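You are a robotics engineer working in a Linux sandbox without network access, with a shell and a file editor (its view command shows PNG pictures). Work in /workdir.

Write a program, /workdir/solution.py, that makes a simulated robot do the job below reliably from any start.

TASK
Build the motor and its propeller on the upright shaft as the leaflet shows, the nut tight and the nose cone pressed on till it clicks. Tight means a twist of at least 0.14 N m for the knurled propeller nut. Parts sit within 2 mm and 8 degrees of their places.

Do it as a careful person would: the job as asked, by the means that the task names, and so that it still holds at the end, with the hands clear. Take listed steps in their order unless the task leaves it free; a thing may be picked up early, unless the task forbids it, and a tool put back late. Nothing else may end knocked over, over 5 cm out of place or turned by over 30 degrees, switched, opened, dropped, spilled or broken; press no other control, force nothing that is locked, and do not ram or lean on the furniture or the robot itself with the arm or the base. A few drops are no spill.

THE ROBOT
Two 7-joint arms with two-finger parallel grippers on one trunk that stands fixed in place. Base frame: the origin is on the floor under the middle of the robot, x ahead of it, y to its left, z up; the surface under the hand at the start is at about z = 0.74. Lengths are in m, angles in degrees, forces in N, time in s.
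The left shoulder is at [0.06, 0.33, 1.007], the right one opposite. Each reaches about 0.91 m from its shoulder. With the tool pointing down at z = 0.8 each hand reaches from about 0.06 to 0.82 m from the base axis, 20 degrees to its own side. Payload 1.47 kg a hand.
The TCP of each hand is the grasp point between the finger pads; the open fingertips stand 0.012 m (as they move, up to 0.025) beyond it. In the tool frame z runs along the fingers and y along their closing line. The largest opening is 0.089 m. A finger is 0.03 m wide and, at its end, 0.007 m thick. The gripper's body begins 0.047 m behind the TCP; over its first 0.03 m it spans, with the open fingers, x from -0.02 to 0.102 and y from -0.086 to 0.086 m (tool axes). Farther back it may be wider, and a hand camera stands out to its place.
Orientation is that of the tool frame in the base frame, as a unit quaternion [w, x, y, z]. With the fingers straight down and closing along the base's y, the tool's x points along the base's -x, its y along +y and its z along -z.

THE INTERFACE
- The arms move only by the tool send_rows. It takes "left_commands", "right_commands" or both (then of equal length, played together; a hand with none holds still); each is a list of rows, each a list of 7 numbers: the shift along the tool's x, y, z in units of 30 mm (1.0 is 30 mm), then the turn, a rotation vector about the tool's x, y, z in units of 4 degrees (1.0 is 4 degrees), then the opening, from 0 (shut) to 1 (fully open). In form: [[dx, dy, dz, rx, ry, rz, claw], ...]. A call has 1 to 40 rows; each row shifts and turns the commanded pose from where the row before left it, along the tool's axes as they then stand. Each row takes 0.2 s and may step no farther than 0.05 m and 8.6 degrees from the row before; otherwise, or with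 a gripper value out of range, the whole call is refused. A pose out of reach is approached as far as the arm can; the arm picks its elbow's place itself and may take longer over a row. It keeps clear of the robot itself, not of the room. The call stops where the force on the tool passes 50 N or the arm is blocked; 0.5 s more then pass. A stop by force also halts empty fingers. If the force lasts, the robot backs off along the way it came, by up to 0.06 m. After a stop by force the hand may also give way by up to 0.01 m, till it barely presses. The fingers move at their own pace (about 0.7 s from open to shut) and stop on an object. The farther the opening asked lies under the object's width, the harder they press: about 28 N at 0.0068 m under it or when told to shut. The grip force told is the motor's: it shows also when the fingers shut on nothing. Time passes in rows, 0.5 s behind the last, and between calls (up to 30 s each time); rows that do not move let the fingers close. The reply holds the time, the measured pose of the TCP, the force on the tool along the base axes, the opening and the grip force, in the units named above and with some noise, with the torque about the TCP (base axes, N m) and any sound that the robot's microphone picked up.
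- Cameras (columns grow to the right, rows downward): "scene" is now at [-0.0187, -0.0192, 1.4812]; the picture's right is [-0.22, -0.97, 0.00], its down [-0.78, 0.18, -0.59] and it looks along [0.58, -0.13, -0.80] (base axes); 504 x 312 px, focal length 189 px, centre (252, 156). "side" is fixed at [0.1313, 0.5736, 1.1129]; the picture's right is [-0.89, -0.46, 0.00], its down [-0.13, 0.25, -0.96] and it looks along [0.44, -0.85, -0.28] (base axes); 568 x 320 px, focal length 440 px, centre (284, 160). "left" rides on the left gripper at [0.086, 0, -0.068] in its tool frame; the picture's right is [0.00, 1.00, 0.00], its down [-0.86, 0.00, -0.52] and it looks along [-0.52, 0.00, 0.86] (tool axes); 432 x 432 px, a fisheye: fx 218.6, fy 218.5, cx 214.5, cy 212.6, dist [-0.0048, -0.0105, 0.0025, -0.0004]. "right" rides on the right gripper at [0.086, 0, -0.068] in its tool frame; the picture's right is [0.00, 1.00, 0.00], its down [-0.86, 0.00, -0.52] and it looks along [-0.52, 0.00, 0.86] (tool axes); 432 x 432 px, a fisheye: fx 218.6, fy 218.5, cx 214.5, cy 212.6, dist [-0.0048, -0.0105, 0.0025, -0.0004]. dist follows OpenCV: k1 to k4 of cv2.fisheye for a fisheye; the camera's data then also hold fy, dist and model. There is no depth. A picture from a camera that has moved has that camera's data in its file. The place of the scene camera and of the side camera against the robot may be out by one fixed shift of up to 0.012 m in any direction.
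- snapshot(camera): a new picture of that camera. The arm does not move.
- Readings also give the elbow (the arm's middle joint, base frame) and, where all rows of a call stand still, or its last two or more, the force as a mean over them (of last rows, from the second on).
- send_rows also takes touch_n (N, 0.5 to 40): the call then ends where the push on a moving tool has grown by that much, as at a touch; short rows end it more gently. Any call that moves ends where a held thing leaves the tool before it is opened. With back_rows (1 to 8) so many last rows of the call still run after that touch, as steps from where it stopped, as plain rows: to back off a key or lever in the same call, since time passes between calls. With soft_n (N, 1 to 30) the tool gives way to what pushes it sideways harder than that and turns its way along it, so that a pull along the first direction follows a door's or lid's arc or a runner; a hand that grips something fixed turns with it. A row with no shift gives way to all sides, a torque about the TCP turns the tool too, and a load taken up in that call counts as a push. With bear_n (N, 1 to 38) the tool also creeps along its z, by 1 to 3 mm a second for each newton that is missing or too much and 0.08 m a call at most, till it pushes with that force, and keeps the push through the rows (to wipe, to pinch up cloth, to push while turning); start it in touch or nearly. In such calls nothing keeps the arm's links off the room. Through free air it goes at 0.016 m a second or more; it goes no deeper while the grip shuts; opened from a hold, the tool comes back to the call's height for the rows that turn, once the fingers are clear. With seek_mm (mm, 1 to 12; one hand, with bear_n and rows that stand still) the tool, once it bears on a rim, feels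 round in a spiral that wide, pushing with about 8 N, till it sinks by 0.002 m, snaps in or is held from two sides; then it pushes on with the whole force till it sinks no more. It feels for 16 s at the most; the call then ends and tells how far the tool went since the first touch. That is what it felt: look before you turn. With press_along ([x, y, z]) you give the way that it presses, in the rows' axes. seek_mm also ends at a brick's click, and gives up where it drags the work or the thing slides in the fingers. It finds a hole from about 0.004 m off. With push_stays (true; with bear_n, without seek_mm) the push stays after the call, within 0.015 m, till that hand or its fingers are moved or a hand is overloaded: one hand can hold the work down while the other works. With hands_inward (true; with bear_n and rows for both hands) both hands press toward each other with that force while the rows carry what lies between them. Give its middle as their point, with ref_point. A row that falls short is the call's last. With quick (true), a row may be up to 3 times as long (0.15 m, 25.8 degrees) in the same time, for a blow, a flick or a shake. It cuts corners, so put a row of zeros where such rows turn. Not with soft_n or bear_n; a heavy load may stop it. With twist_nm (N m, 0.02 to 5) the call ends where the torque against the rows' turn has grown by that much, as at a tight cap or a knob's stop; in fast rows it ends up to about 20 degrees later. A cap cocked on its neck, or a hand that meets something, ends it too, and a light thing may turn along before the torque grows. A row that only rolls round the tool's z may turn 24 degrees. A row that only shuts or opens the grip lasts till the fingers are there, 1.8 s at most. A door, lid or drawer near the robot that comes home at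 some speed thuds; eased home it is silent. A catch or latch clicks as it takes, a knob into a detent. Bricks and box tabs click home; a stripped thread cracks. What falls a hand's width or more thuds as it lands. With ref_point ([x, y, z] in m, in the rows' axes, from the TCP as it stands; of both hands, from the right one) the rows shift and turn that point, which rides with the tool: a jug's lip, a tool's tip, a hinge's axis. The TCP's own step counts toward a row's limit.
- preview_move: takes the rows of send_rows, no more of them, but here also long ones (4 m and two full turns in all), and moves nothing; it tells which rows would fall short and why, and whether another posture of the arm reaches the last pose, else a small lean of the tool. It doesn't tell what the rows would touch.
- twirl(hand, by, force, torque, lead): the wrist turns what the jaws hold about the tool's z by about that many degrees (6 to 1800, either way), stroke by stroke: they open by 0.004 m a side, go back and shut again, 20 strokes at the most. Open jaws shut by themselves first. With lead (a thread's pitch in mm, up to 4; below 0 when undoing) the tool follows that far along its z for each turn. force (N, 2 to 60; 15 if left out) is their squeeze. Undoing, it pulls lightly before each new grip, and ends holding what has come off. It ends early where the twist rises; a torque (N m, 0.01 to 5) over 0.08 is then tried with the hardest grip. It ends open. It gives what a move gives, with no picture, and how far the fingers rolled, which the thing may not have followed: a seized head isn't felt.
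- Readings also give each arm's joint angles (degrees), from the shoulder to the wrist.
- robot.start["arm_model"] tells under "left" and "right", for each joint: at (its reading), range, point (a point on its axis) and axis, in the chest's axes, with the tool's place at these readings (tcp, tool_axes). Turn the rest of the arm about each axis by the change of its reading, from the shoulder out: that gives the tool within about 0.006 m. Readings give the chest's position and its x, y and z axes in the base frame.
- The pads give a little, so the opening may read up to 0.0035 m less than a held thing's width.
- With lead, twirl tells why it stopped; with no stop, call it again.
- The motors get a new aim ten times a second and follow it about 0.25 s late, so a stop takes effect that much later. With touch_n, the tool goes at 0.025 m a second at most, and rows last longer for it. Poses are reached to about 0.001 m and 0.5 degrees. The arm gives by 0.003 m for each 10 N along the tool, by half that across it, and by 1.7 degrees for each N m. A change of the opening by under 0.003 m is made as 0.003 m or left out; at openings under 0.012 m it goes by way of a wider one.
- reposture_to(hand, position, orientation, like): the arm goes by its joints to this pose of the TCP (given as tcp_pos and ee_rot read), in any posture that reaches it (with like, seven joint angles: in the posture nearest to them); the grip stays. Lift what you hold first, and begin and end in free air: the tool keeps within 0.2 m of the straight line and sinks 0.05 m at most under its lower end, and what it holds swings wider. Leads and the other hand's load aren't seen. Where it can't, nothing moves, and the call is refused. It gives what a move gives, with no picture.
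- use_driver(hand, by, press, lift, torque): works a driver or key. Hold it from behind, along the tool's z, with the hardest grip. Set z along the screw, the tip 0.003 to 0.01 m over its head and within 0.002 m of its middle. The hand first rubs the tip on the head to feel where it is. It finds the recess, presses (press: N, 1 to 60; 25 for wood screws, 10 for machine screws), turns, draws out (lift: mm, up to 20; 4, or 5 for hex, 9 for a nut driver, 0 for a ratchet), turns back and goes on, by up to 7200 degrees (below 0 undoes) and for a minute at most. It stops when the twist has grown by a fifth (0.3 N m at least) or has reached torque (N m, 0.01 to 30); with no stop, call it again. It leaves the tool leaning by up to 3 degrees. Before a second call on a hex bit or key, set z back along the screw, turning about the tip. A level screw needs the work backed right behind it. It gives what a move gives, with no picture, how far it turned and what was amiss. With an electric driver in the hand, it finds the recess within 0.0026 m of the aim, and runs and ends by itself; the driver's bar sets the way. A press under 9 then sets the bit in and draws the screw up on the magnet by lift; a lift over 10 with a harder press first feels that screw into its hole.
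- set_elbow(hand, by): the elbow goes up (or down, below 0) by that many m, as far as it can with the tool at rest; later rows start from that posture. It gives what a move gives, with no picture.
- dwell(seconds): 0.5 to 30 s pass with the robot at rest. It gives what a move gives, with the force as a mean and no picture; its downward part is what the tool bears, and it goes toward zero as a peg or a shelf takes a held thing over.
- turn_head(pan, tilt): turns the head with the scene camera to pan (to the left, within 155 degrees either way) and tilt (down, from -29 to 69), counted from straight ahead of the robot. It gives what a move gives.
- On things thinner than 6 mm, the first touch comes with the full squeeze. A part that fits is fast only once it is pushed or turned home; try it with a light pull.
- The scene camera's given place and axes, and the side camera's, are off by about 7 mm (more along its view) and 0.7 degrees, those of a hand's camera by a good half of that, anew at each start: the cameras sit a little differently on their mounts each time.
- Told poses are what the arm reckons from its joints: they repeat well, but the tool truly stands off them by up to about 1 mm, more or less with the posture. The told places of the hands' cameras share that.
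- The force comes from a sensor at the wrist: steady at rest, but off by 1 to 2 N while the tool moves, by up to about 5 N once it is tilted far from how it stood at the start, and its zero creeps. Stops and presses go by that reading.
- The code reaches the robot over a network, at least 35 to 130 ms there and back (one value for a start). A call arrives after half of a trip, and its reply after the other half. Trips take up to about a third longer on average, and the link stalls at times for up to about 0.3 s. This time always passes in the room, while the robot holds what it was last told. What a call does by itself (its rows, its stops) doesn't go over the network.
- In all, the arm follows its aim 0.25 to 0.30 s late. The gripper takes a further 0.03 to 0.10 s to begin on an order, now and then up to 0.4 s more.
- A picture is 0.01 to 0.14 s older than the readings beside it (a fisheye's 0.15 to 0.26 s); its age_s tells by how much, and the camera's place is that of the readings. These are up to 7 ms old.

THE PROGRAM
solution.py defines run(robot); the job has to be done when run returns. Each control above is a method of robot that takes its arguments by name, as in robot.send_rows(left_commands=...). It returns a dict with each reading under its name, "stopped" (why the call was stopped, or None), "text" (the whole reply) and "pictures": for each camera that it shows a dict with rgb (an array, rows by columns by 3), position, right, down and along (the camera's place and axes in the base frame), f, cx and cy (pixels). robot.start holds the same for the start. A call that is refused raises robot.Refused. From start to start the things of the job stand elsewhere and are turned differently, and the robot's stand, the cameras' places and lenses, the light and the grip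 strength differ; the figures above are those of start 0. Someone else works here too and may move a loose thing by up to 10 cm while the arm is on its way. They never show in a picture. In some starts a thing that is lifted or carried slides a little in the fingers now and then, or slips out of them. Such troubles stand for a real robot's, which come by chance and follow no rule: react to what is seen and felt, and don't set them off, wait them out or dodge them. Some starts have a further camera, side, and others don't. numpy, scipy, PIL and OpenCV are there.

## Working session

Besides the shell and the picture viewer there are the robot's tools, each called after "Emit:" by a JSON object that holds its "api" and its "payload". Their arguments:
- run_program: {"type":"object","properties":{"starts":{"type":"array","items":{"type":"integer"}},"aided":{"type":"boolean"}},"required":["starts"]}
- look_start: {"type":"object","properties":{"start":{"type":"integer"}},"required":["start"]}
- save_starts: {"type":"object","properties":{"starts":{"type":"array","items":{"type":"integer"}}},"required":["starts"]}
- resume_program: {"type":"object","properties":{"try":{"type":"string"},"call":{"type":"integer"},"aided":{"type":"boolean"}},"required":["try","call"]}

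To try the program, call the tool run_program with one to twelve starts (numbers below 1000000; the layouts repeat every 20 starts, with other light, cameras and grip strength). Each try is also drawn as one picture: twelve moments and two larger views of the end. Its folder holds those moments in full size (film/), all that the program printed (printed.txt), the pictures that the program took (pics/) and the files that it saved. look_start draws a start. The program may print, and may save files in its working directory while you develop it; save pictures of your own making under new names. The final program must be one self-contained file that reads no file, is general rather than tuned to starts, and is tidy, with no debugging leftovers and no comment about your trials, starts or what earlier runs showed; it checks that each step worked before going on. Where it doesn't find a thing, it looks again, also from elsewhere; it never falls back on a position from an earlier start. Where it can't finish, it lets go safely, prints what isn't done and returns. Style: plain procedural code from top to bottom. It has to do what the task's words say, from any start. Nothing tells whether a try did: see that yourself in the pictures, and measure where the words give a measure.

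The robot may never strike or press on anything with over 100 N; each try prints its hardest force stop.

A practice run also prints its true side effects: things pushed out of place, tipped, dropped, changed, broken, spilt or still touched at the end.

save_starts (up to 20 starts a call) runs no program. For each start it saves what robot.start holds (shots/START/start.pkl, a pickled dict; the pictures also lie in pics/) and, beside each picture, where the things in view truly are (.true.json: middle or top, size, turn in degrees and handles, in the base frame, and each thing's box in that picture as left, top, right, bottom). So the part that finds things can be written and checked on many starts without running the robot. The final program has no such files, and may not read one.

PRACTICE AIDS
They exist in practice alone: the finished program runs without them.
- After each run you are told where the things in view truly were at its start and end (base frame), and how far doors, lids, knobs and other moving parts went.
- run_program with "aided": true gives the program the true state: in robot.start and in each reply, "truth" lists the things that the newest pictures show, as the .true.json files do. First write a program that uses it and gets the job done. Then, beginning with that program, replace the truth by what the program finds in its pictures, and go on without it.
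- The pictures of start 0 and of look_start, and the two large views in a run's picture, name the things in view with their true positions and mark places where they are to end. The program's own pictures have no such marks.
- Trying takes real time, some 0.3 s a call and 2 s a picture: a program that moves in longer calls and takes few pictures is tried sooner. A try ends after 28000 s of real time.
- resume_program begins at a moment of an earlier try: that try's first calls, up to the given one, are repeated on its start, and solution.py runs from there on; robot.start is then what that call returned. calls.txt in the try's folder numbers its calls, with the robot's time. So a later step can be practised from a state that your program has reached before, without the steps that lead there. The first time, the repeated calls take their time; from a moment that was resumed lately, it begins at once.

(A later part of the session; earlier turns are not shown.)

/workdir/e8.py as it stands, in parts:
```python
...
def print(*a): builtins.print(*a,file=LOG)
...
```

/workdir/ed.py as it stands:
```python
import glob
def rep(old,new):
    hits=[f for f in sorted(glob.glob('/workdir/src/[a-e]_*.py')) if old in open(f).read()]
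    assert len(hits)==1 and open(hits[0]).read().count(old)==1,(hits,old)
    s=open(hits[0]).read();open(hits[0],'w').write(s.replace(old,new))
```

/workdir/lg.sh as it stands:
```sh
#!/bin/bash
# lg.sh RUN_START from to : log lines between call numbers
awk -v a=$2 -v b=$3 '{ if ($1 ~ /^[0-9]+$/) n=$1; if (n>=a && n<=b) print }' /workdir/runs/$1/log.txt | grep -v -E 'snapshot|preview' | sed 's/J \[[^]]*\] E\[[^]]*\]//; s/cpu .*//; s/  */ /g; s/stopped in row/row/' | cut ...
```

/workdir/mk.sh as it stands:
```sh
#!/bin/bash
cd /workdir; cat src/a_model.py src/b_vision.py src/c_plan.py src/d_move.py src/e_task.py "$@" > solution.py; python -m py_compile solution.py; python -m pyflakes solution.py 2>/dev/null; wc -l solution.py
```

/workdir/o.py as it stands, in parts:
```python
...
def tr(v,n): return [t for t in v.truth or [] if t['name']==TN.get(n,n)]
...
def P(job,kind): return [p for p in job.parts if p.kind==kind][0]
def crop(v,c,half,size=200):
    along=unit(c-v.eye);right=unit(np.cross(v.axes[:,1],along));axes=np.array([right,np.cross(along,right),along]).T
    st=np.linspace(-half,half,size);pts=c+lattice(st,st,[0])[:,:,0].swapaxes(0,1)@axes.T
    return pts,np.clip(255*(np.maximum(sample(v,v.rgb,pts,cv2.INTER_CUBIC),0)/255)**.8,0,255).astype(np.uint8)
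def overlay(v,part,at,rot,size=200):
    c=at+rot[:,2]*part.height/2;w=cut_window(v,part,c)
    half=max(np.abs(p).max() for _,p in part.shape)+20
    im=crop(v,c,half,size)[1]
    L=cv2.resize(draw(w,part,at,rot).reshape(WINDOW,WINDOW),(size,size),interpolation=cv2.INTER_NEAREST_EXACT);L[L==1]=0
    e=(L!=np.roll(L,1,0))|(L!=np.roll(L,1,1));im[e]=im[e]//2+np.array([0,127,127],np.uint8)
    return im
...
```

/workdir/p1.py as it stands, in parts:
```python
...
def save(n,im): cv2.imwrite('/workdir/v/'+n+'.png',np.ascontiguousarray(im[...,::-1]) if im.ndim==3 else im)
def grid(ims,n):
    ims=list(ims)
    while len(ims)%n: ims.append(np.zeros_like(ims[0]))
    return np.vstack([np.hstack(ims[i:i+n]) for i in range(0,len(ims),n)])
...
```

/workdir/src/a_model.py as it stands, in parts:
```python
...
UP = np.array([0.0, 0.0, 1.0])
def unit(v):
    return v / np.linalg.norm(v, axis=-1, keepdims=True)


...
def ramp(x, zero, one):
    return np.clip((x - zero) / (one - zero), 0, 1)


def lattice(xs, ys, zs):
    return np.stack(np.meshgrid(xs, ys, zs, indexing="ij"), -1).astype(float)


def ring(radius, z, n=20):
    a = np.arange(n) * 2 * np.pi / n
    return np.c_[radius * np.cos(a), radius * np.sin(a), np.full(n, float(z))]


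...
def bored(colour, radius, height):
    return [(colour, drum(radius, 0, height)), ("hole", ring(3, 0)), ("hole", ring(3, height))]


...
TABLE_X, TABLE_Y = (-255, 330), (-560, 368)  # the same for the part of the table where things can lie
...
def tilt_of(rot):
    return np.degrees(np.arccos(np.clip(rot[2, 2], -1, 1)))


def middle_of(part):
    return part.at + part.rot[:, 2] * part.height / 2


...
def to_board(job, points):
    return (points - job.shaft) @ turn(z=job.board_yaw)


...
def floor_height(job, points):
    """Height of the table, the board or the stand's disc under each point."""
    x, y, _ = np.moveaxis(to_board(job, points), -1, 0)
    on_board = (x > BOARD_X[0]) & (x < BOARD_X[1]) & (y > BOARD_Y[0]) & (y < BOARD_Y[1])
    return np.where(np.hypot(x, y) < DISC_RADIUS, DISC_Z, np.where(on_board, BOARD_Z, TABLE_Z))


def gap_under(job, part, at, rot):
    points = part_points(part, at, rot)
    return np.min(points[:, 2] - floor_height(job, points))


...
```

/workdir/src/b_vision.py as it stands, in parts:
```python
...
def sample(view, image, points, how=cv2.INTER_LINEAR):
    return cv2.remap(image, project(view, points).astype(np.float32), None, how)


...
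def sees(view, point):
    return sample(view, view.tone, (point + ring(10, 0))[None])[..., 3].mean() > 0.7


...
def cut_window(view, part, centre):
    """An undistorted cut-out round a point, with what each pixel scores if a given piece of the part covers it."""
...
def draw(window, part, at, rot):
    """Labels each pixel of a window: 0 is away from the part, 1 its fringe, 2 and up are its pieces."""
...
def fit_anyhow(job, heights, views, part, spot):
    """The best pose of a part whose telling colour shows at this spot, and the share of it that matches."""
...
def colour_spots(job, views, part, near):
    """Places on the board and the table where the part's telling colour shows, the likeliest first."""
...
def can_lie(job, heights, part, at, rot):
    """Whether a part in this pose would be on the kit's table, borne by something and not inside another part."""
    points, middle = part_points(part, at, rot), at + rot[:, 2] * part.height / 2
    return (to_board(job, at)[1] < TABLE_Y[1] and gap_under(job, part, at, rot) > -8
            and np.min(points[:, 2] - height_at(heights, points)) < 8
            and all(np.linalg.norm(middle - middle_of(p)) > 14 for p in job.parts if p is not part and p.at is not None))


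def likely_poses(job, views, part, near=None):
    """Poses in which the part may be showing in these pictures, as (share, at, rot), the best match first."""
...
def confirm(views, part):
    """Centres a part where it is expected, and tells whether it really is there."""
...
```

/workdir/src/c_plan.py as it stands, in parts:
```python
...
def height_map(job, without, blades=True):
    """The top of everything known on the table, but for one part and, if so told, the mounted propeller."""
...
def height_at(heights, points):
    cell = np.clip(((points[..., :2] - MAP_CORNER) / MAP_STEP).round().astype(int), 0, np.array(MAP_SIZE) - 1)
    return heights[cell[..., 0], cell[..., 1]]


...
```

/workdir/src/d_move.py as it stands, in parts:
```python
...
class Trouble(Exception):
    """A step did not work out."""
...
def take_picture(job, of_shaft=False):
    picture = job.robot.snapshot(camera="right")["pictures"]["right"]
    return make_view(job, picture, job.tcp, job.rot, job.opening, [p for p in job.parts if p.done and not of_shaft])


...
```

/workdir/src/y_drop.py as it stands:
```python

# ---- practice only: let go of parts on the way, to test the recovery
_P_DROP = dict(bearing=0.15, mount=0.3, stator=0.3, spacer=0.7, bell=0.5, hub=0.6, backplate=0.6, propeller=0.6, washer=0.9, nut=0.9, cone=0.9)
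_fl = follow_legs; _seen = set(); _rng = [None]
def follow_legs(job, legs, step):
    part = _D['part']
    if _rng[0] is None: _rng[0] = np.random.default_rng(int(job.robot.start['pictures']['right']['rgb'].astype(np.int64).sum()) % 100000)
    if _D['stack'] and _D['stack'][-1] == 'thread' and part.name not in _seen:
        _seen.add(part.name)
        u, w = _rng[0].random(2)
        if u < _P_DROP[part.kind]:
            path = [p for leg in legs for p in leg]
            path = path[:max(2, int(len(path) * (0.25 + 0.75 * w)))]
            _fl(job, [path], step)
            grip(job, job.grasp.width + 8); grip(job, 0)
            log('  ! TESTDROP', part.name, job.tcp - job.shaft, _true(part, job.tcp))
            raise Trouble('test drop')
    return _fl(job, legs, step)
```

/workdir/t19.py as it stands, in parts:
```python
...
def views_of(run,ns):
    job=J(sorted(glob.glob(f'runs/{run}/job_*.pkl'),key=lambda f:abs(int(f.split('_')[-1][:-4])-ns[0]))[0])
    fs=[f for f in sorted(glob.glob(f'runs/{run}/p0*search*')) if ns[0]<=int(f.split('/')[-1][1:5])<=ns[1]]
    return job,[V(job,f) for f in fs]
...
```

```bash
cd /workdir && python - <<'E'
from ed import rep
rep('''    return (to_board(job, at)[1] < TABLE_Y[1] and gap_under(job, part, at, rot) > -8
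            and np.min(points[:, 2] - height_at(heights, points)) < 8
            and all(np.linalg.norm(middle - middle_of(p)) > 14 for p in job.parts if p is not part and p.at is not None))''',
'''    others = [middle_of(p) for p in job.parts if p is not part and p.at is not None]
    return (to_board(job, at)[1] < TABLE_Y[1] and middle[2] > floor_height(job, middle) - 5
            and np.min(points[:, 2] - height_at(heights, points)) < 8
            and all(np.linalg.norm(middle - other) > 14 for other in others))''')
rep('''    """Makes sure from close by that the part is still there, unless the hand or the propeller hides it."""
    view, planned = take_picture(job), part.at
    sight = unit(view.eye - planned)
    if not sees(view, middle_of(part)):
        return
    if not confirm([view], part) or np.linalg.norm(np.cross(part.at - planned, sight)) > 6:
        raise''','''    """Makes sure from close by that the part is still there, unless the hand hides or shades it."""
    view, planned = take_picture(job), part.at
    sight = unit(view.eye - planned)
    only_shaded = any(np.linalg.norm(planned - at) < 3 for at in job.missed_at)  # missed here, then found here again
    if only_shaded or not sees(view, middle_of(part)):
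        return
    if not confirm([view], part) or np.linalg.norm(np.cross(part.at - planned, sight)) > 6:
        job.missed_at.append(planned)
        raise''')
rep('''    job.failed_yaws, job.looked_at = [], []
''','''    job.failed_yaws, job.looked_at, job.missed_at = [], [], []
''')
rep('''        except Trouble as trouble:
            problem = trouble''','''        except (Trouble, job.robot.Refused) as trouble:
            problem = trouble''')
rep('''(on_tip + 60 * UP, job.yaw, 0)''','''(on_tip + 100 * UP, job.yaw, 0)''')
rep('''        raise Trouble(f"the {part.name} was not gripped properly" if reached else f"the way to the {part.name} is blocked")''',
'''        raise Trouble(f"the {part.name} was not {'gripped properly' if reached else 'reached'}")''')
E
./mk.sh src/z_dev.py src/y_drop.py; awk 'length>120{print FILENAME": "FNR}' src/[a-e]_*.py; rm -rf runs/02[0-4]_*
```

```text
1530 solution.py
src/c_plan.py: 122
```

Emit:
{"api": "run_program", "payload": {"starts": [75,77,62,66,69,71], "aided": true}}

```text
start 75: the program ran to its end; ended at 466 s after 356 calls; force stops 0; side effects: none; picture: runs/025_start75/film.png
truly, at the start (base frame, m): ball bearing middle [0.615, -0.02, 0.764], turned -90.0 degrees; cross mount middle [0.53, 0.015, 0.763], turned -90.0 degrees; copper stator middle [0.417, 0.096, 0.759], turned -37.0 degrees; ball bearing middle [0.615, 0.04, 0.764], turned -90.0 degrees; motor bell middle [0.406, 0.025, 0.764], turned -86.0 degrees; blue drive hub middle [0.615, -0.28, 0.766], turned -90.0 degrees; spinner backplate middle [0.535, -0.305, 0.763], turned -90.0 degrees; black propeller middle [0.455, -0.33, 0.767], turned -90.0 degrees; white washer middle [0.615, -0.34, 0.762], turned -90.0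 degrees; knurled propeller nut middle [0.615, -0.4, 0.768], turned -90.0 degrees; green nose cone middle [0.518, -0.053, 0.766], turned 174.0 degrees; motor stand middle [0.54, -0.15, 0.81], turned -90.0 degrees; motor kit board middle [0.53, -0.15, 0.752], turned -90.0 degrees
truly, at the end (base frame, m): ball bearing middle [0.54, -0.15, 0.778], turned -115.0 degrees; cross mount middle [0.54, -0.15, 0.791], turned -89.0 degrees; copper stator middle [0.54, -0.15, 0.791], turned -52.0 degrees; ball bearing middle [0.549, -0.106, 0.766], turned -100.0 degrees; brass spacer middle [0.615, 0.1, 0.763], turned -90.0 degrees; motor bell middle [0.406, 0.025, 0.764], turned -86.0 degrees; blue drive hub middle [0.615, -0.28, 0.766], turned -90.0 degrees; spinner backplate middle [0.535, -0.305, 0.763], turned -90.0 degrees; black propeller middle [0.455, -0.33, 0.767], turned -90.0 degrees; white washer middle [0.615, -0.34, 0.762], turned -90.0 degrees; knurled propeller nut middle [0.615, -0.4, 0.768], turned -90.0 degrees; green nose cone middle [0.518, -0.053, 0.766], turned 174.0 degrees; motor stand middle [0.54, -0.15, 0.81], turned -90.0 degrees; motor kit board middle [0.53, -0.15, 0.752], turned -90.0 degrees; motor leaflet middle [0.839, -0.221, 0.873], turned -81.0 degrees; pad carton middle [0.49, 0.441, 0.767], turned -90.0 degrees
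Stopped: the upper bearing was not gripped properly. Not done: upper bearing, spacer, bell, drive hub, backplate, propeller, washer, nut, nose cone.

start 77: the program ran to its end; ended at 1664 s after 1271 calls; force stops 0; side effects: none; picture: runs/025_start77/film.png
truly, at the start (base frame, m): ball bearing middle [0.615, -0.02, 0.764], turned -90.0 degrees; cross mount middle [0.443, 0.17, 0.763], turned -17.0 degrees; copper stator middle [0.615, 0.185, 0.758], turned -110.0 degrees; ball bearing middle [0.615, 0.04, 0.764], turned -90.0 degrees; motor bell middle [0.655, -0.132, 0.764], turned 6.0 degrees; blue drive hub middle [0.615, -0.28, 0.766], turned -90.0 degrees; spinner backplate middle [0.535, -0.305, 0.763], turned -90.0 degrees; black propeller middle [0.455, -0.33, 0.767], turned -90.0 degrees; white washer middle [0.615, -0.34, 0.762], turned -90.0 degrees; knurled propeller nut middle [0.615, -0.4, 0.768], turned -90.0 degrees; green nose cone middle [0.358, -0.24, 0.751], turned -20.0 degrees; motor stand middle [0.54, -0.15, 0.81], turned -90.0 degrees; motor kit board middle [0.53, -0.15, 0.752], turned -90.0 degrees; yellow cloth middle [0.542, 0.31, 0.758], its own corners [[0.466, 0.42, 0.745], [0.456, 0.241, 0.745], [0.62, 0.226, 0.76], [0.615, 0.396, 0.745]], 38% lying open
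truly, at the end (base frame, m): ball bearing middle [0.54, -0.15, 0.778], turned -94.0 degrees; cross mount middle [0.54, -0.15, 0.791], turned 0.0 degrees; copper stator middle [0.541, -0.15, 0.791], turned -164.0 degrees; ball bearing middle [0.54, -0.15, 0.804], turned -95.0 degrees; motor bell middle [0.655, -0.132, 0.764], turned 6.0 degrees; blue drive hub middle [0.615, -0.28, 0.766], turned -90.0 degrees; spinner backplate middle [0.535, -0.305, 0.763], turned -90.0 degrees; black propeller middle [0.455, -0.33, 0.767], turned -90.0 degrees; white washer middle [0.615, -0.34, 0.762], turned -90.0 degrees; knurled propeller nut middle [0.615, -0.4, 0.768], turned -90.0 degrees; green nose cone middle [0.358, -0.24, 0.751], turned -20.0 degrees; motor stand middle [0.54, -0.15, 0.81], turned -90.0 degrees; motor kit board middle [0.53, -0.15, 0.752], turned -90.0 degrees; motor leaflet middle [0.823, -0.224, 0.873], turned -90.0 degrees; pad carton middle [0.49, 0.441, 0.767], turned -90.0 degrees; oil bottle middle [0.563, 0.441, 0.777], turned -90.0 degrees
Stopped: the spacer was not found. Not done: spacer, bell, drive hub, backplate, propeller, washer, nut, nose cone.

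start 62: the program ran to its end; ended at 1632 s after 1068 calls; force stops 0; side effects: none; picture: runs/025_start62/film.png
truly, at the start (base frame, m): ball bearing middle [0.515, -0.02, 0.764], turned -90.0 degrees; cross mount middle [0.283, 0.02, 0.761], turned -158.0 degrees; copper stator middle [0.571, 0.136, 0.757], turned -90.0 degrees; ball bearing middle [0.515, 0.04, 0.764], turned -90.0 degrees; motor bell middle [0.375, 0.155, 0.764], turned -81.0 degrees; blue drive hub middle [0.515, -0.28, 0.766], turned -90.0 degrees; spinner backplate middle [0.435, -0.305, 0.763], turned -90.0 degrees; black propeller middle [0.355, -0.33, 0.767], turned -90.0 degrees; white washer middle [0.515, -0.34, 0.762], turned -90.0 degrees; knurled propeller nut middle [0.515, -0.4, 0.768], turned -90.0 degrees; green nose cone middle [0.474, -0.383, 0.766], turned -172.0 degrees; motor stand middle [0.44, -0.15, 0.81], turned -90.0 degrees; motor leaflet middle [0.697, -0.185, 0.873], turned -94.0 degrees; motor kit board middle [0.43, -0.15, 0.752], turned -90.0 degrees; yellow cloth middle [0.442, 0.31, 0.758], its own corners [[0.366, 0.42, 0.745], [0.356, 0.241, 0.745], [0.52, 0.226, 0.76], [0.515, 0.396, 0.745]], 38% lying open
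truly, at the end (base frame, m): ball bearing middle [0.44, -0.15, 0.778], turned -65.0 degrees; cross mount middle [0.44, -0.15, 0.791], turned 91.0 degrees; copper stator middle [0.44, -0.15, 0.791], turned -17.0 degrees; ball bearing middle [0.44, -0.15, 0.804], turned -86.0 degrees; motor bell middle [0.44, -0.15, 0.801], turned -122.0 degrees; blue drive hub middle [0.44, -0.15, 0.821], turned -62.0 degrees; spinner backplate middle [0.403, -0.14, 0.78], turned -138.0 degrees; black propeller middle [0.355, -0.33, 0.767], turned -90.0 degrees; white washer middle [0.515, -0.34, 0.762], turned -90.0 degrees; knurled propeller nut middle [0.515, -0.4, 0.768], turned -90.0 degrees; green nose cone middle [0.474, -0.383, 0.766], turned -172.0 degrees; yellow cloth middle [0.442, 0.31, 0.758], its own corners [[0.366, 0.42, 0.745], [0.356, 0.241, 0.745], [0.52, 0.226, 0.76], [0.515, 0.396, 0.745]], 38% lying open; green wash tray middle [0.538, 0.35, 0.748], turned -90.0 degrees; blue cloth middle [0.634, 0.316, 0.762], its own corners [[0.534, 0.346, 0.745], [0.57, 0.229, 0.745], [0.724, 0.241, 0.781], [0.659, 0.406, 0.745]], 32% lying open; pad carton middle [0.39, 0.441, 0.767], turned -90.0 degrees; oil bottle middle [0.463, 0.441, 0.777], turned -90.0 degrees
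Stopped: the backplate was not found. Not done: backplate, propeller, washer, nut, nose cone.

start 66: the program ran to its end; ended at 1158 s after 651 calls; force stops 0; side effects: none; picture: runs/025_start66/film.png
truly, at the start (base frame, m): ball bearing middle [0.615, -0.02, 0.764], turned -90.0 degrees; cross mount middle [0.655, 0.162, 0.763], turned -165.0 degrees; copper stator middle [0.543, 0.167, 0.759], turned -179.0 degrees; ball bearing middle [0.615, 0.04, 0.764], turned -90.0 degrees; brass spacer middle [0.615, 0.1, 0.763], turned -90.0 degrees; motor bell middle [0.397, -0.015, 0.764], turned -145.0 degrees; blue drive hub middle [0.615, -0.28, 0.766], turned -90.0 degrees; spinner backplate middle [0.535, -0.305, 0.763], turned -90.0 degrees; black propeller middle [0.455, -0.33, 0.767], turned -90.0 degrees; white washer middle [0.615, -0.34, 0.762], turned -90.0 degrees; knurled propeller nut middle [0.615, -0.4, 0.768], turned -90.0 degrees; green nose cone middle [0.38, -0.193, 0.761], turned -176.0 degrees; yellow cloth middle [0.542, 0.31, 0.758], its own corners [[0.465, 0.42, 0.745], [0.456, 0.241, 0.745], [0.62, 0.227, 0.76], [0.615, 0.396, 0.745]], 38% lying open; motor stand middle [0.54, -0.15, 0.81], turned -90.0 degrees; motor kit board middle [0.53, -0.15, 0.752], turned -90.0 degrees; green wash tray middle [0.638, 0.35, 0.748], turned -90.0 degrees
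truly, at the end (base frame, m): ball bearing middle [0.541, -0.15, 0.778], turned -87.0 degrees; cross mount middle [0.541, -0.15, 0.791], turned -90.0 degrees; copper stator middle [0.541, -0.149, 0.791], turned 158.0 degrees; ball bearing middle [0.541, -0.15, 0.804], turned -98.0 degrees; brass spacer middle [0.54, -0.149, 0.809], turned -87.0 degrees; motor bell middle [0.541, -0.149, 0.801], turned -168.0 degrees; blue drive hub middle [0.541, -0.15, 0.82], turned -60.0 degrees; spinner backplate middle [0.541, -0.149, 0.827], turned -46.0 degrees; black propeller middle [0.54, -0.15, 0.835], turned -90.0 degrees; white washer middle [0.54, -0.15, 0.843], turned -60.0 degrees; knurled propeller nut middle [0.54, -0.15, 0.853], turned -21.0 degrees; green nose cone middle [0.54, -0.15, 0.878], turned -101.0 degrees; motor stand middle [0.54, -0.15, 0.81], turned -90.0 degrees; motor kit board middle [0.53, -0.15, 0.752], turned -90.0 degrees; pad carton middle [0.49, 0.441, 0.767], turned -90.0 degrees; motor leaflet middle [0.833, -0.19, 0.873], turned -88.0 degrees

start 69: the program ran to its end; ended at 1584 s after 989 calls; force stops 0; side effects: none; picture: runs/025_start69/film.png
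truly, at the start (base frame, m): ball bearing middle [0.565, -0.12, 0.764], turned -90.0 degrees; cross mount middle [0.491, -0.125, 0.763], turned 155.0 degrees; copper stator middle [0.379, -0.128, 0.759], turned 131.0 degrees; ball bearing middle [0.565, -0.06, 0.764], turned -90.0 degrees; brass spacer middle [0.565, 0.0, 0.763], turned -90.0 degrees; motor bell middle [0.383, 0.023, 0.764], turned -126.0 degrees; blue drive hub middle [0.565, -0.38, 0.766], turned -90.0 degrees; spinner backplate middle [0.485, -0.405, 0.763], turned -90.0 degrees; black propeller middle [0.405, -0.43, 0.767], turned -90.0 degrees; white washer middle [0.565, -0.44, 0.762], turned -90.0 degrees; knurled propeller nut middle [0.565, -0.5, 0.768], turned -90.0 degrees; green nose cone middle [0.658, -0.554, 0.751], turned -116.0 degrees; motor stand middle [0.49, -0.25, 0.81], turned -90.0 degrees; motor kit board middle [0.48, -0.25, 0.752], turned -90.0 degrees; yellow cloth middle [0.492, 0.21, 0.758], its own corners [[0.416, 0.32, 0.745], [0.406, 0.141, 0.745], [0.57, 0.127, 0.76], [0.565, 0.296, 0.745]], 38% lying open; motor leaflet middle [0.753, -0.235, 0.873], turned -96.0 degrees
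truly, at the end (base frame, m): ball bearing middle [0.491, -0.25, 0.778], turned -90.0 degrees; cross mount middle [0.491, -0.25, 0.791], turned 90.0 degrees; copper stator middle [0.492, -0.25, 0.791], turned 128.0 degrees; ball bearing middle [0.491, -0.25, 0.804], turned -92.0 degrees; brass spacer middle [0.49, -0.25, 0.809], turned -99.0 degrees; motor bell middle [0.491, -0.25, 0.801], turned -152.0 degrees; blue drive hub middle [0.491, -0.25, 0.821], turned -75.0 degrees; spinner backplate middle [0.434, -0.284, 0.764], turned 95.0 degrees; black propeller middle [0.405, -0.43, 0.767], turned -90.0 degrees; white washer middle [0.565, -0.44, 0.762], turned -90.0 degrees; knurled propeller nut middle [0.565, -0.5, 0.768], turned -90.0 degrees; green nose cone middle [0.658, -0.554, 0.751], turned -116.0 degrees; yellow cloth middle [0.492, 0.21, 0.758], its own corners [[0.416, 0.32, 0.745], [0.406, 0.141, 0.745], [0.57, 0.127, 0.76], [0.565, 0.296, 0.745]], 38% lying open; green wash tray middle [0.588, 0.25, 0.748], turned -90.0 degrees; blue cloth middle [0.684, 0.216, 0.762], its own corners [[0.584, 0.246, 0.745], [0.62, 0.13, 0.745], [0.774, 0.141, 0.781], [0.709, 0.307, 0.745]], 32% lying open; oil bottle middle [0.513, 0.341, 0.777], turned -90.0 degrees
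Stopped: the backplate was not found. Not done: backplate, propeller, washer, nut, nose cone.

start 71: the program ran to its end; ended at 1475 s after 892 calls; force stops 0; side effects: none; picture: runs/025_start71/film.png
truly, at the start (base frame, m): ball bearing middle [0.615, -0.02, 0.764], turned -90.0 degrees; cross mount middle [0.415, 0.161, 0.763], turned -13.0 degrees; copper stator middle [0.396, -0.05, 0.759], turned -74.0 degrees; ball bearing middle [0.615, 0.04, 0.764], turned -90.0 degrees; motor bell middle [0.384, 0.06, 0.761], turned -71.0 degrees; blue drive hub middle [0.615, -0.28, 0.766], turned -90.0 degrees; spinner backplate middle [0.535, -0.305, 0.763], turned -90.0 degrees; black propeller middle [0.455, -0.33, 0.767], turned -90.0 degrees; white washer middle [0.615, -0.34, 0.762], turned -90.0 degrees; knurled propeller nut middle [0.615, -0.4, 0.768], turned -90.0 degrees; green nose cone middle [0.639, -0.114, 0.766], turned -39.0 degrees; motor stand middle [0.54, -0.15, 0.81], turned -90.0 degrees; motor kit board middle [0.53, -0.15, 0.752], turned -90.0 degrees; yellow cloth middle [0.542, 0.31, 0.758], its own corners [[0.466, 0.42, 0.745], [0.456, 0.241, 0.745], [0.62, 0.226, 0.76], [0.615, 0.396, 0.745]], 38% lying open
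truly, at the end (base frame, m): cross mount middle [0.541, -0.149, 0.791], turned 1.0 degrees; copper stator middle [0.541, -0.149, 0.791], turned -83.0 degrees; motor bell middle [0.541, -0.15, 0.801], turned -161.0 degrees; blue drive hub middle [0.541, -0.15, 0.82], turned -73.0 degrees; spinner backplate middle [0.541, -0.15, 0.827], turned -134.0 degrees; black propeller middle [0.541, -0.15, 0.835], turned -90.0 degrees; white washer middle [0.541, -0.15, 0.843], turned -68.0 degrees; knurled propeller nut middle [0.54, -0.15, 0.853], turned 160.0 degrees; green nose cone middle [0.54, -0.15, 0.878], turned -59.0 degrees; motor stand middle [0.54, -0.15, 0.81], turned -90.0 degrees; motor kit board middle [0.53, -0.15, 0.752], turned -90.0 degrees; pad carton middle [0.49, 0.441, 0.767], turned -90.0 degrees; motor leaflet middle [0.804, -0.262, 0.873], turned -87.0 degrees; oil bottle middle [0.563, 0.441, 0.777], turned -90.0 degrees; yellow cloth middle [0.542, 0.31, 0.758], its own corners [[0.466, 0.42, 0.745], [0.456, 0.241, 0.745], [0.62, 0.226, 0.76], [0.615, 0.396, 0.745]], 38% lying open; cork block middle [0.638, 0.441, 0.764], turned -90.0 degrees
```

```bash
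cd /workdir && python sd.py 025
```

```text
## 025_start62 Stopped: the backplate was not found. Not done: backplate, propeller, 
   cross mount 47-90 turn
   stator 91-137 turn
   bell 176-234 DROP, T[389 87 764]/0
   backplate 258-1068 DROP, seat:on the shaft, T[ 403 -140 780]/129, search:was not foundx9
## 025_start66 
   stator 72-128 DROP, T[541 26 759]/0
   spacer 149-165 DROP
   backplate 213-264 DROP, T[ 528 -270 751]/0
   propeller 266-315 DROP, T[ 471 -301 757]/12
   washer 317-525 DROP, seat:on the shaft, T[ 678 -285 741]/0, SLIP@pick, pick:not gripped properly, T[ 679 -273 741]/0
   nut 527-602 DROP, T[ 587 -378 756]/0, swing
   nose cone 603-651 turn, DROP
## 025_start69 Stopped: the backplate was not found. Not done: backplate, propeller, 
   spacer 123-139 DROP
   drive hub 168-222 DROP, T[ 540 -336 754]/0
   backplate 224-989 DROP, T[ 434 -284 764]/39, search:was not foundx9
## 025_start71 
   spacer 120-179 DROP, T[600 50 751]/0
   bell 180-259 turn, DROP, T[507 -54 764]/0
   drive hub 261-315 DROP, T[ 600 -250 754]/0
   backplate 317-676 DROP, T[ 528 -218 762]/33, search:was not foundx3, turn
   washer 697-756 DROP, T[ 573 -388 750]/180
   nut 758-857 DROP, T[ 601 -352 761]/90, turn
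## 025_start75 Stopped: the upper bearing was not gripped properly. Not done: upper b
   stator 75-131 DROP, T[471 -11 759]/0
   upper bearing 133-356 DROP, T[ 540 -150 778]/0, turn, pick:where it was, turn, SLIP@pick, pick:not gripped properly, T[ 540 -150 778]/0, turn, pick:where it was, turn, pick:where it was, turn, pick:not gripped properly, noplanx3, turn, SLIP@pick, pick:not gripped properly
## 025_start77 Stopped: the spacer was not found. Not done: spacer, bell, drive hub, 
   stator 75-124 turn
   spacer 145-1271 DROP, T[ 534 -123 765]/0, search:was not found, noplan, search:was not foundx7
```

```bash
cd /workdir && wc -l src/[a-e]_*.py | tail -1 && ./lg.sh 025_start75 140 215 175 | grep -E 'fit_anyhow|spot_part|TROUBLE|plan_|pick |confirm False' | sed 's/F \[[^]]*\]//' | head -34; cat > t21.py <<'E'
from t19 import *
o.resting_turns=rt
CASES=[('025_start62',(275,290)),('025_start62',(291,320)),('025_start69',(235,250)),('025_start69',(251,280)),('025_start71',(328,345)),('025_start71',(346,375))]
if __name__=='__main__':
  ims=[]
  for run,ns in CASES:
    job,views=views_of(run,ns);p=P(job,'backplate');T=[t for v in views for t in tr(v,'backplate')][-1];c=np.array(T['centre'])*1000
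    h=height_map(job,p,False);sp=colour_spots(job,views,p,None)
    near=[(i,s) for i,s in enumerate(sp) if np.linalg.norm((s-c)[:2])<45]
    print(run,len(views),c,T['tilt'],[(i,(s-c).round()) for i,s in near])
    vs=sorted((v for v in views if sees(v,c)),key=lambda v:np.linalg.norm(v.eye-c))[:4];row=[crop(v,c,41,170)[1] for v in vs]
    for i,s in near[:1]:
        sh,a,R=fit_anyhow(job,h,views,p,s);print('   ',round(sh,2),(a+2*R[:,2]-c).round(),round(tilt_of(R)),can_lie(job,h,p,a,R))
        row=[overlay(v,p,a,R,170) for v in vs]
    ims+=(row+[np.zeros((170,170,3),np.uint8)]*4)[:4]
  save('a',grid(ims,8))
E
python t21.py
```

```text
 1430 total
 ! TROUBLE thread test drop
 * fit_anyhow bearing 0.37 [ 562.8 -120.7 763. ] 0 
 * fit_anyhow bearing 0.15 [ 528.7 -294.3 768.2] 83 
 * fit_anyhow bearing 0.00 [ 479.5 -224.3 757.1] 86 
 * fit_anyhow bearing -0.30 [ 454.5 -216.4 755.6] 78 
 * fit_anyhow bearing 0.09 [ 545.9 -302.2 762.8] 63 
 * fit_anyhow bearing 0.71 [ 562.6 -121. 763. ] 0 
 * spot_part upper bearing [ 562.6 -121. 766. ] tilt 0 hd 0 T[ 563 -121 766]/180 
 * plan_pick None 
 * plan_turnover cost 39.5 yaw 47 tilt -12 open 32 held [-4.9 0. 30.2] gr True end -12.0 -> [605. -54.5 777.8] 27 
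171 pick 263.7 [ 610.5 -176.6 959.6] y83 t25  w88.8 T[ 540 -150 778]/0 
172 pick 266.2 [ 570.2 -112.6 957.8] y47 t0  w88.8 T[ 540 -150 778]/0 
173 pick 267.4 [ 570. -112.5 958.5] y47 t-12  w88.8 T[ 540 -150 778]/0 
174 pick 268.6 [ 569.6 -112.4 928.5] y47 t-12  w88.8 T[ 540 -150 778]/0 
175 pick 270.1 [ 569.7 -112. 811.3] y48 t-12  w32.4 T[ 563 -121 766]/180 
 * confirm False -0.02 upper bearing [ 562.6 -121. 766. ] tilt 0 hd 0 T[ 563 -121 766]/180 
 ! TROUBLE pick the upper bearing is no longer where it was
 * fit_anyhow bearing 0.74 [ 563. -120.8 763. ] 0 
 * spot_part upper bearing [ 563. -120.8 766. ] tilt 0 hd 0 T[ 563 -121 766]/180 
 * plan_pick None 
 * plan_turnover cost 35.5 yaw 38 tilt -12 open 24 held [-4.9 -0. 30.2] gr True end -12.0 -> [605. -54.5 777.8] 27 
196 pick 292.1 [ 609.4 -176.9 959.8] y83 t25  w88.8 T[ 540 -150 778]/0 
197 pick 294.1 [ 571.7 -114.1 958.7] y38 t0  w88.8 T[ 540 -150 778]/0 
198 pick 295.1 [ 572.5 -113.9 959.9] y38 t-12  w88.8 T[ 540 -150 778]/0 
199 pick 296.3 [ 572.1 -114. 928.7] y38 t-12  w88.8 T[ 540 -150 778]/0 
200 pick 297.9 [ 571.4 -113.5 810.6] y38 t-12  w23.5 T[ 563 -121 766]/180 
202 pick touc 300.1 [ 571.3 -113.7 790.6] y38 t-12  w23.5 T[ 563 -121 766]/180 
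203 pick 301.7 [ 572.8 -113.7 792. ] y38 t-12  w0.0 T[ 558 -118 766]/180 row 3: the held thing left the tool
204 pick 303.2 [ 572.7 -113.7 792.1] y38 t-12  w24.0 T[ 557 -118 766]/180 
205 pick 304.6 [ 572.4 -114.2 806.7] y38 t-12  w24.0 T[ 557 -118 766]/180 
 ! TROUBLE pick the upper bearing was not gripped properly
025_start62 6 [ 403. -140.  780.] 129 []
025_start62 12 [ 403. -140.  780.] 129 [(3, array([ -2.,  -2., -15.]))]
    0.46 [ 2. -3. -5.] 36 True
025_start69 7 [ 434. -284.  764.] 39 []
025_start69 9 [ 434. -284.  764.] 39 [(7, array([3., 2., 1.]))]
    0.1 [ 1. -0.  3.] 63 True
025_start71 8 [ 528. -218.  762.] 33 [(1, array([  1.,   3., -11.]))]
    0.53 [0. 1. 0.] 40 True
025_start71 9 [ 528. -218.  762.] 33 [(3, array([  1.,   3., -11.]))]
    0.28 [-0.  1.  1.] 43 True
```

View /workdir/v/a.png

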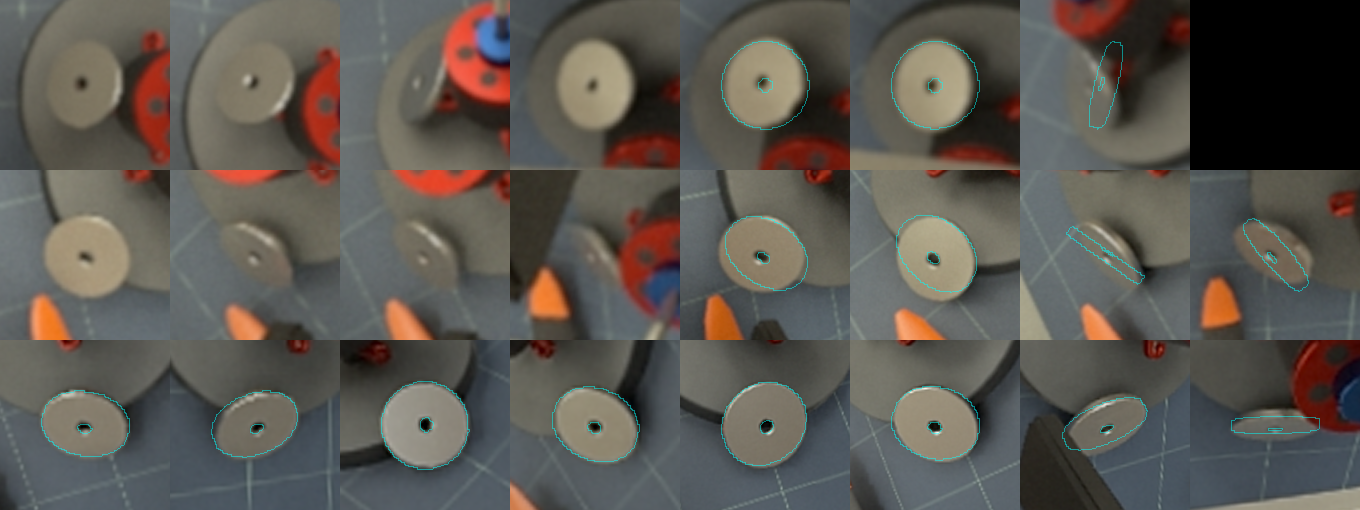

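```bash
cd /workdir && cat > t22.py <<'E'
from t21 import *
ims=[]
for run,ns in CASES+[('017_start74',(345,375))]:
    job,views=views_of(run,ns);T=[t for v in views for t in tr(v,'backplate')][-1];c=np.array(T['centre'])*1000
    vs=sorted((v for v in views if sees(v,c)),key=lambda v:np.linalg.norm(v.eye-c))[:3]
    out=[]
    for v in vs:
        pts,im=crop(v,c,60,150);t=sample(v,v.tone,pts)
        r=np.linalg.norm(pts-c,axis=-1);m=(r>5)&(r<10)
        d=sample(v,v.tone,(job.shaft+ring(52,763,60))[None])[0];d=d[d[:,3]>.9]
        tb=sample(v,v.tone,(job.shaft+lattice([-190],np.arange(-200,200,10),[740])[0,:,0])[None])[0];tb=tb[tb[:,3]>.9]
        out.append(f"{np.median(t[m],0)[:3]} d{np.median(d,0)[:3]} t{np.median(tb,0)[:3] if len(tb) else ''}")
        if len(out)<3: ims+=[im,g3(t[...,1]*5+.4),g3(t[...,0]+.4)]
    print(run,T['tilt']);[print('   ',x) for x in out]
save('a',grid(ims[:36],12))
E
python t22.py 2>&1 | sed 's/  */ /g'
```

```text
025_start62 129
 [0.14 0.04 0.09] d[-0.05 0. -0. ] t[0.1 0. 0.04]
 [0.1 0.03 0.06] d[ 0. 0. -0.01] t[0.1 0. 0.03]
 [-0.1 -0.02 -0.04] d[-0.02 -0. -0.01] t[0.38 0. 0.03]
025_start62 129
 [0.46 0.06 0.12] d[-0.16 0. 0. ] t[0.06 0. 0.04]
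 [0.53 0.04 0.11] d[-0.05 -0. -0. ] t[0.07 0. 0.04]
 [-0.12 -0.01 -0.04] d[-0.14 -0. -0.01] t[ 0.19 -0. 0.02]
025_start69 39
 [0.31 0.09 0.13] d[-0.02 -0. -0.01] t[0.08 0. 0.03]
 [-0.05 0.03 0.02] d[0.07 0.01 0.01] t[ 0.3 -0. 0.03]
 [-0.06 0.03 0.01] d[0.06 0.01 0.01] t[0.37 0. 0.03]
025_start69 39
 [0.28 0.09 0.13] d[-0.01 -0.01 -0.01] t[0.04 0. 0.03]
 [0.35 0.04 0.1 ] d[ 0.04 -0. -0. ] t[ 0.13 -0. 0.02]
 [ 0.03 0.01 -0.01] d[0.07 0. 0.01] t[0.27 0.01 0.05]
025_start71 33
 [0.31 0.06 0.1 ] d[ 0.06 -0.01 0.01] t[ 0.39 -0.01 0.05]
 [0.26 0.04 0.08] d[-0.01 -0.01 -0. ] t[ 0.06 -0. 0.05]
 [0.5 0.02 0.02] d[-0.05 -0.01 0.01] t[ 0.06 -0.01 0.04]
025_start71 33
 [0.28 0.05 0.09] d[ 0.06 -0.01 0.01] t[ 0.08 -0.01 0.04]
 [0.34 0.07 0.13] d[ 0.09 -0. 0.02] t[0.31 0. 0.06]
 [0.21 0.04 0.06] d[-0.01 -0.02 -0. ] t[ 0.04 -0.01 0.05]
017_start74 27
 [ 1.12 -0.03 -0.13] d[-0.02 -0.01 -0. ] t[ 0.1 -0. 0.06]
 [0.75 0.01 0.05] d[ 0.05 -0. 0. ] t[ 0.28 -0.01 0.03]
 [0.54 0.02 0.06] d[-0. -0. 0.] t[ 0.24 -0.01 0.03]
```

View /workdir/v/a.png

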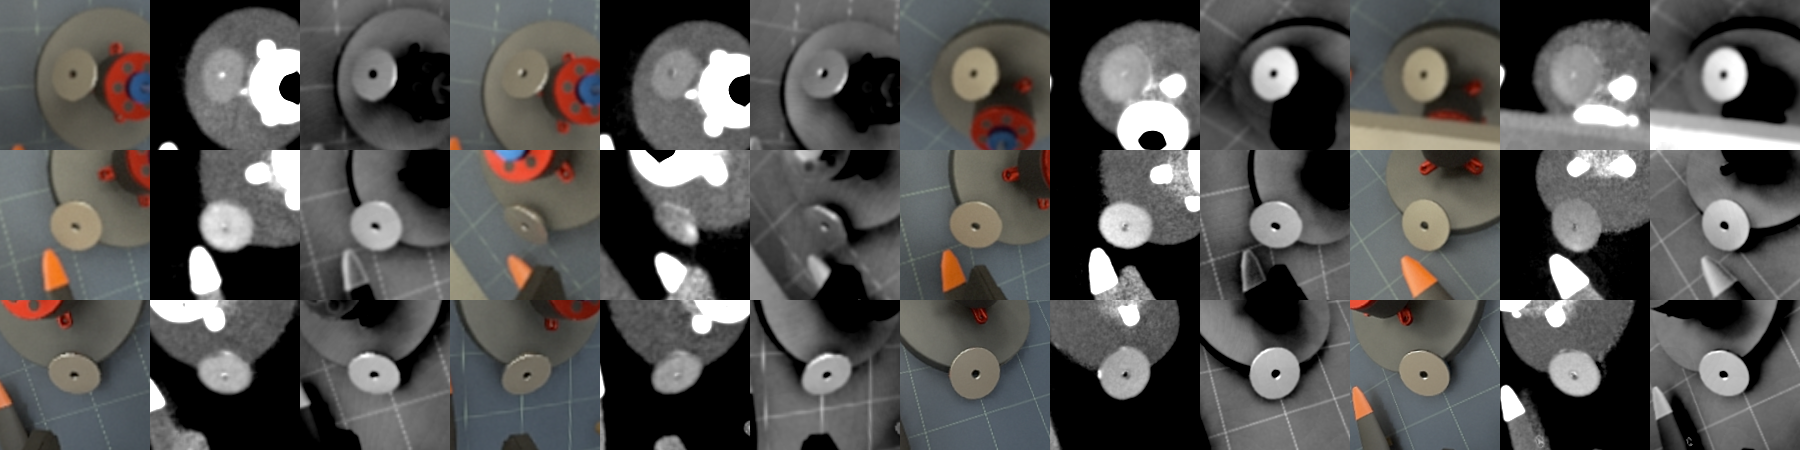

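```bash
cd /workdir && grep -c silver src/b_vision.py; python - <<'E'
from ed import rep
rep('''"backplate": bored("white", 21, 4),''','''"backplate": bored("silver", 21, 4),''')
rep('''            "iron": np.maximum(dark, 0.7 * neutral),''','''            "silver": np.maximum(white, ramp(a, 0.012, 0.03) * ramp(strength, 0.25, 0.18) * ramp(light, -0.25, -0.1)),
            "iron": np.maximum(dark, 0.7 * neutral),''')
E
cat > t23.py <<'E'
from t21 import *
for run,ns in CASES+[('017_start74',(345,375)),('025_start66',(222,245)),('019_start60',(295,315))]:
    job,views=views_of(run,ns);p=P(job,'backplate');T=[t for v in views for t in tr(v,'backplate')][-1];c=np.array(T['centre'])*1000
    views=views[:6];r=likely_poses(job,views,p)
    print(run,T['tilt'],[(round(float(s),2),(a+2*R[:,2]-c).round().astype(int).tolist(),round(tilt_of(R))) for s,a,R in r[:3]],flush=True)
E
python t23.py
```

```text
0
025_start62 129 [(0.84, [229, -229, 22], 49)]
025_start62 129 [(0.71, [-131, 199, -29], 33)]
025_start69 39 [(0.78, [213, -134, 0], 51), (0.63, [376, -150, -21], 9), (0.6, [1, -1, 0], 42)]
025_start69 39 [(0.68, [221, -129, -8], 17), (0.5, [32, 385, -18], 9), (0.38, [-110, -88, -9], 33)]
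025_start71 33 [(0.81, [0, 1, 0], 37)]
025_start71 33 [(0.67, [210, -238, -15], 15), (0.63, [0, 1, 0], 38), (0.63, [285, -229, -18], 12)]
017_start74 27 [(0.86, [-1, 1, 4], 30)]
025_start66 0 [(0.91, [1, 1, 0], 0)]
019_start60 0 [(0.93, [1, -1, 0], 0)]
```

```bash
cd /workdir && cat > t23.py <<'E'
from t21 import *
def hole(views,p,a,R):
    m=a+R[:,2]*p.height/2
    vs=sorted((v for v in views if sees(v,m)),key=lambda v:np.linalg.norm(v.eye-m))[:4];s=n=0
    for v in vs:
        w=cut_window(v,p,m);L=draw(w,p,a,R);s+=w.scores[3][L>2].sum();n+=(L>2).sum()
    return round(float(s/6/(n+1)),2)
for run,ns in CASES+[('017_start74',(345,375)),('025_start66',(222,245)),('019_start60',(295,315))]:
    job,views=views_of(run,ns);p=P(job,'backplate');T=[t for v in views for t in tr(v,'backplate')][-1];c=np.array(T['centre'])*1000
    views=views[:6];h=height_map(job,p,False)
    r=[fit_anyhow(job,h,views,p,s) for s in colour_spots(job,views,p,None)]
    print(run,T['tilt'],[('TRUE' if np.linalg.norm(a-c)<12 else '',round(float(s),2),hole(views,p,a,R),round(tilt_of(R))) for s,a,R in r if s>0.1 or np.linalg.norm(a-c)<12],flush=True)
E
python t23.py
```

```text
025_start62 129 [('', 0.84, 0.0, 49), ('', 0.71, 0.0, 0), ('', 0.68, 0.0, 90), ('', 0.44, 0.07, 7), ('', 0.57, 0.0, 59), ('TRUE', 0.59, 0.49, 52), ('', 0.38, 0.02, 0)]
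025_start62 129 [('', 0.71, 0.0, 33), ('', 0.63, 0.0, 34), ('', 0.49, 0.0, 0), ('', 0.66, 0.0, 36), ('', 0.39, 0.18, 13), ('', 0.75, 0.0, 42), ('', 0.65, 0.0, 41), ('', 0.21, 0.21, 0)]
025_start69 39 [('', 0.63, 0.0, 9), ('TRUE', 0.6, 0.47, 42), ('', 0.69, 0.0, 37), ('', 0.53, 0.0, 47), ('', 0.48, 0.25, 32), ('', 0.48, 0.44, 26), ('', 0.78, 0.0, 51), ('', 0.28, 0.45, 15)]
025_start69 39 [('', 0.68, 0.01, 17), ('', 0.54, 0.09, 0), ('', 0.58, 0.4, 13), ('', 0.38, 0.54, 9), ('', 0.34, 0.0, 23), ('', 0.5, 0.43, 9), ('', 0.54, 0.09, 0), ('', 0.38, 0.0, 33)]
025_start71 33 [('TRUE', 0.81, 0.86, 37), ('', 0.74, 0.01, 43), ('', 0.61, 0.0, 46), ('', 0.76, 0.01, 42), ('', 0.76, 0.0, 56), ('', 0.76, 0.0, 58), ('', 0.4, 0.37, 28), ('', 0.73, 0.0, 38)]
025_start71 33 [('TRUE', 0.63, 0.71, 38), ('', 0.56, 0.0, 47), ('', 0.63, 0.38, 12), ('', 0.67, 0.18, 15), ('', 0.28, 0.83, 0), ('', 0.22, 0.87, 0), ('', 0.3, 0.86, 9)]
017_start74 27 [('TRUE', 0.86, 0.77, 30), ('', 0.71, 0.0, 0), ('', 0.72, 0.12, 59), ('', 0.72, 0.0, 90), ('', 0.71, 0.04, 55), ('', 0.24, 0.0, 0), ('', 0.68, 0.0, 0), ('', 0.71, 0.0, 0)]
025_start66 0 [('TRUE', 0.91, 0.81, 0), ('', 0.56, 0.0, 50), ('', 0.48, 0.36, 31), ('', 0.76, 0.0, 38), ('', 0.36, 0.42, 12), ('', 0.76, 0.0, 37), ('', 0.76, 0.0, 36), ('', 0.57, 0.0, 90)]
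019_start60 0 [('TRUE', 0.93, 0.89, 0), ('', 0.74, 0.0, 48), ('', 0.56, 0.0, 48), ('', 0.37, 0.0, 0), ('', 0.71, 0.0, 0), ('', 0.72, 0.03, 48), ('', 0.33, 0.0, 0), ('', 0.61, 0.0, 0)]
```

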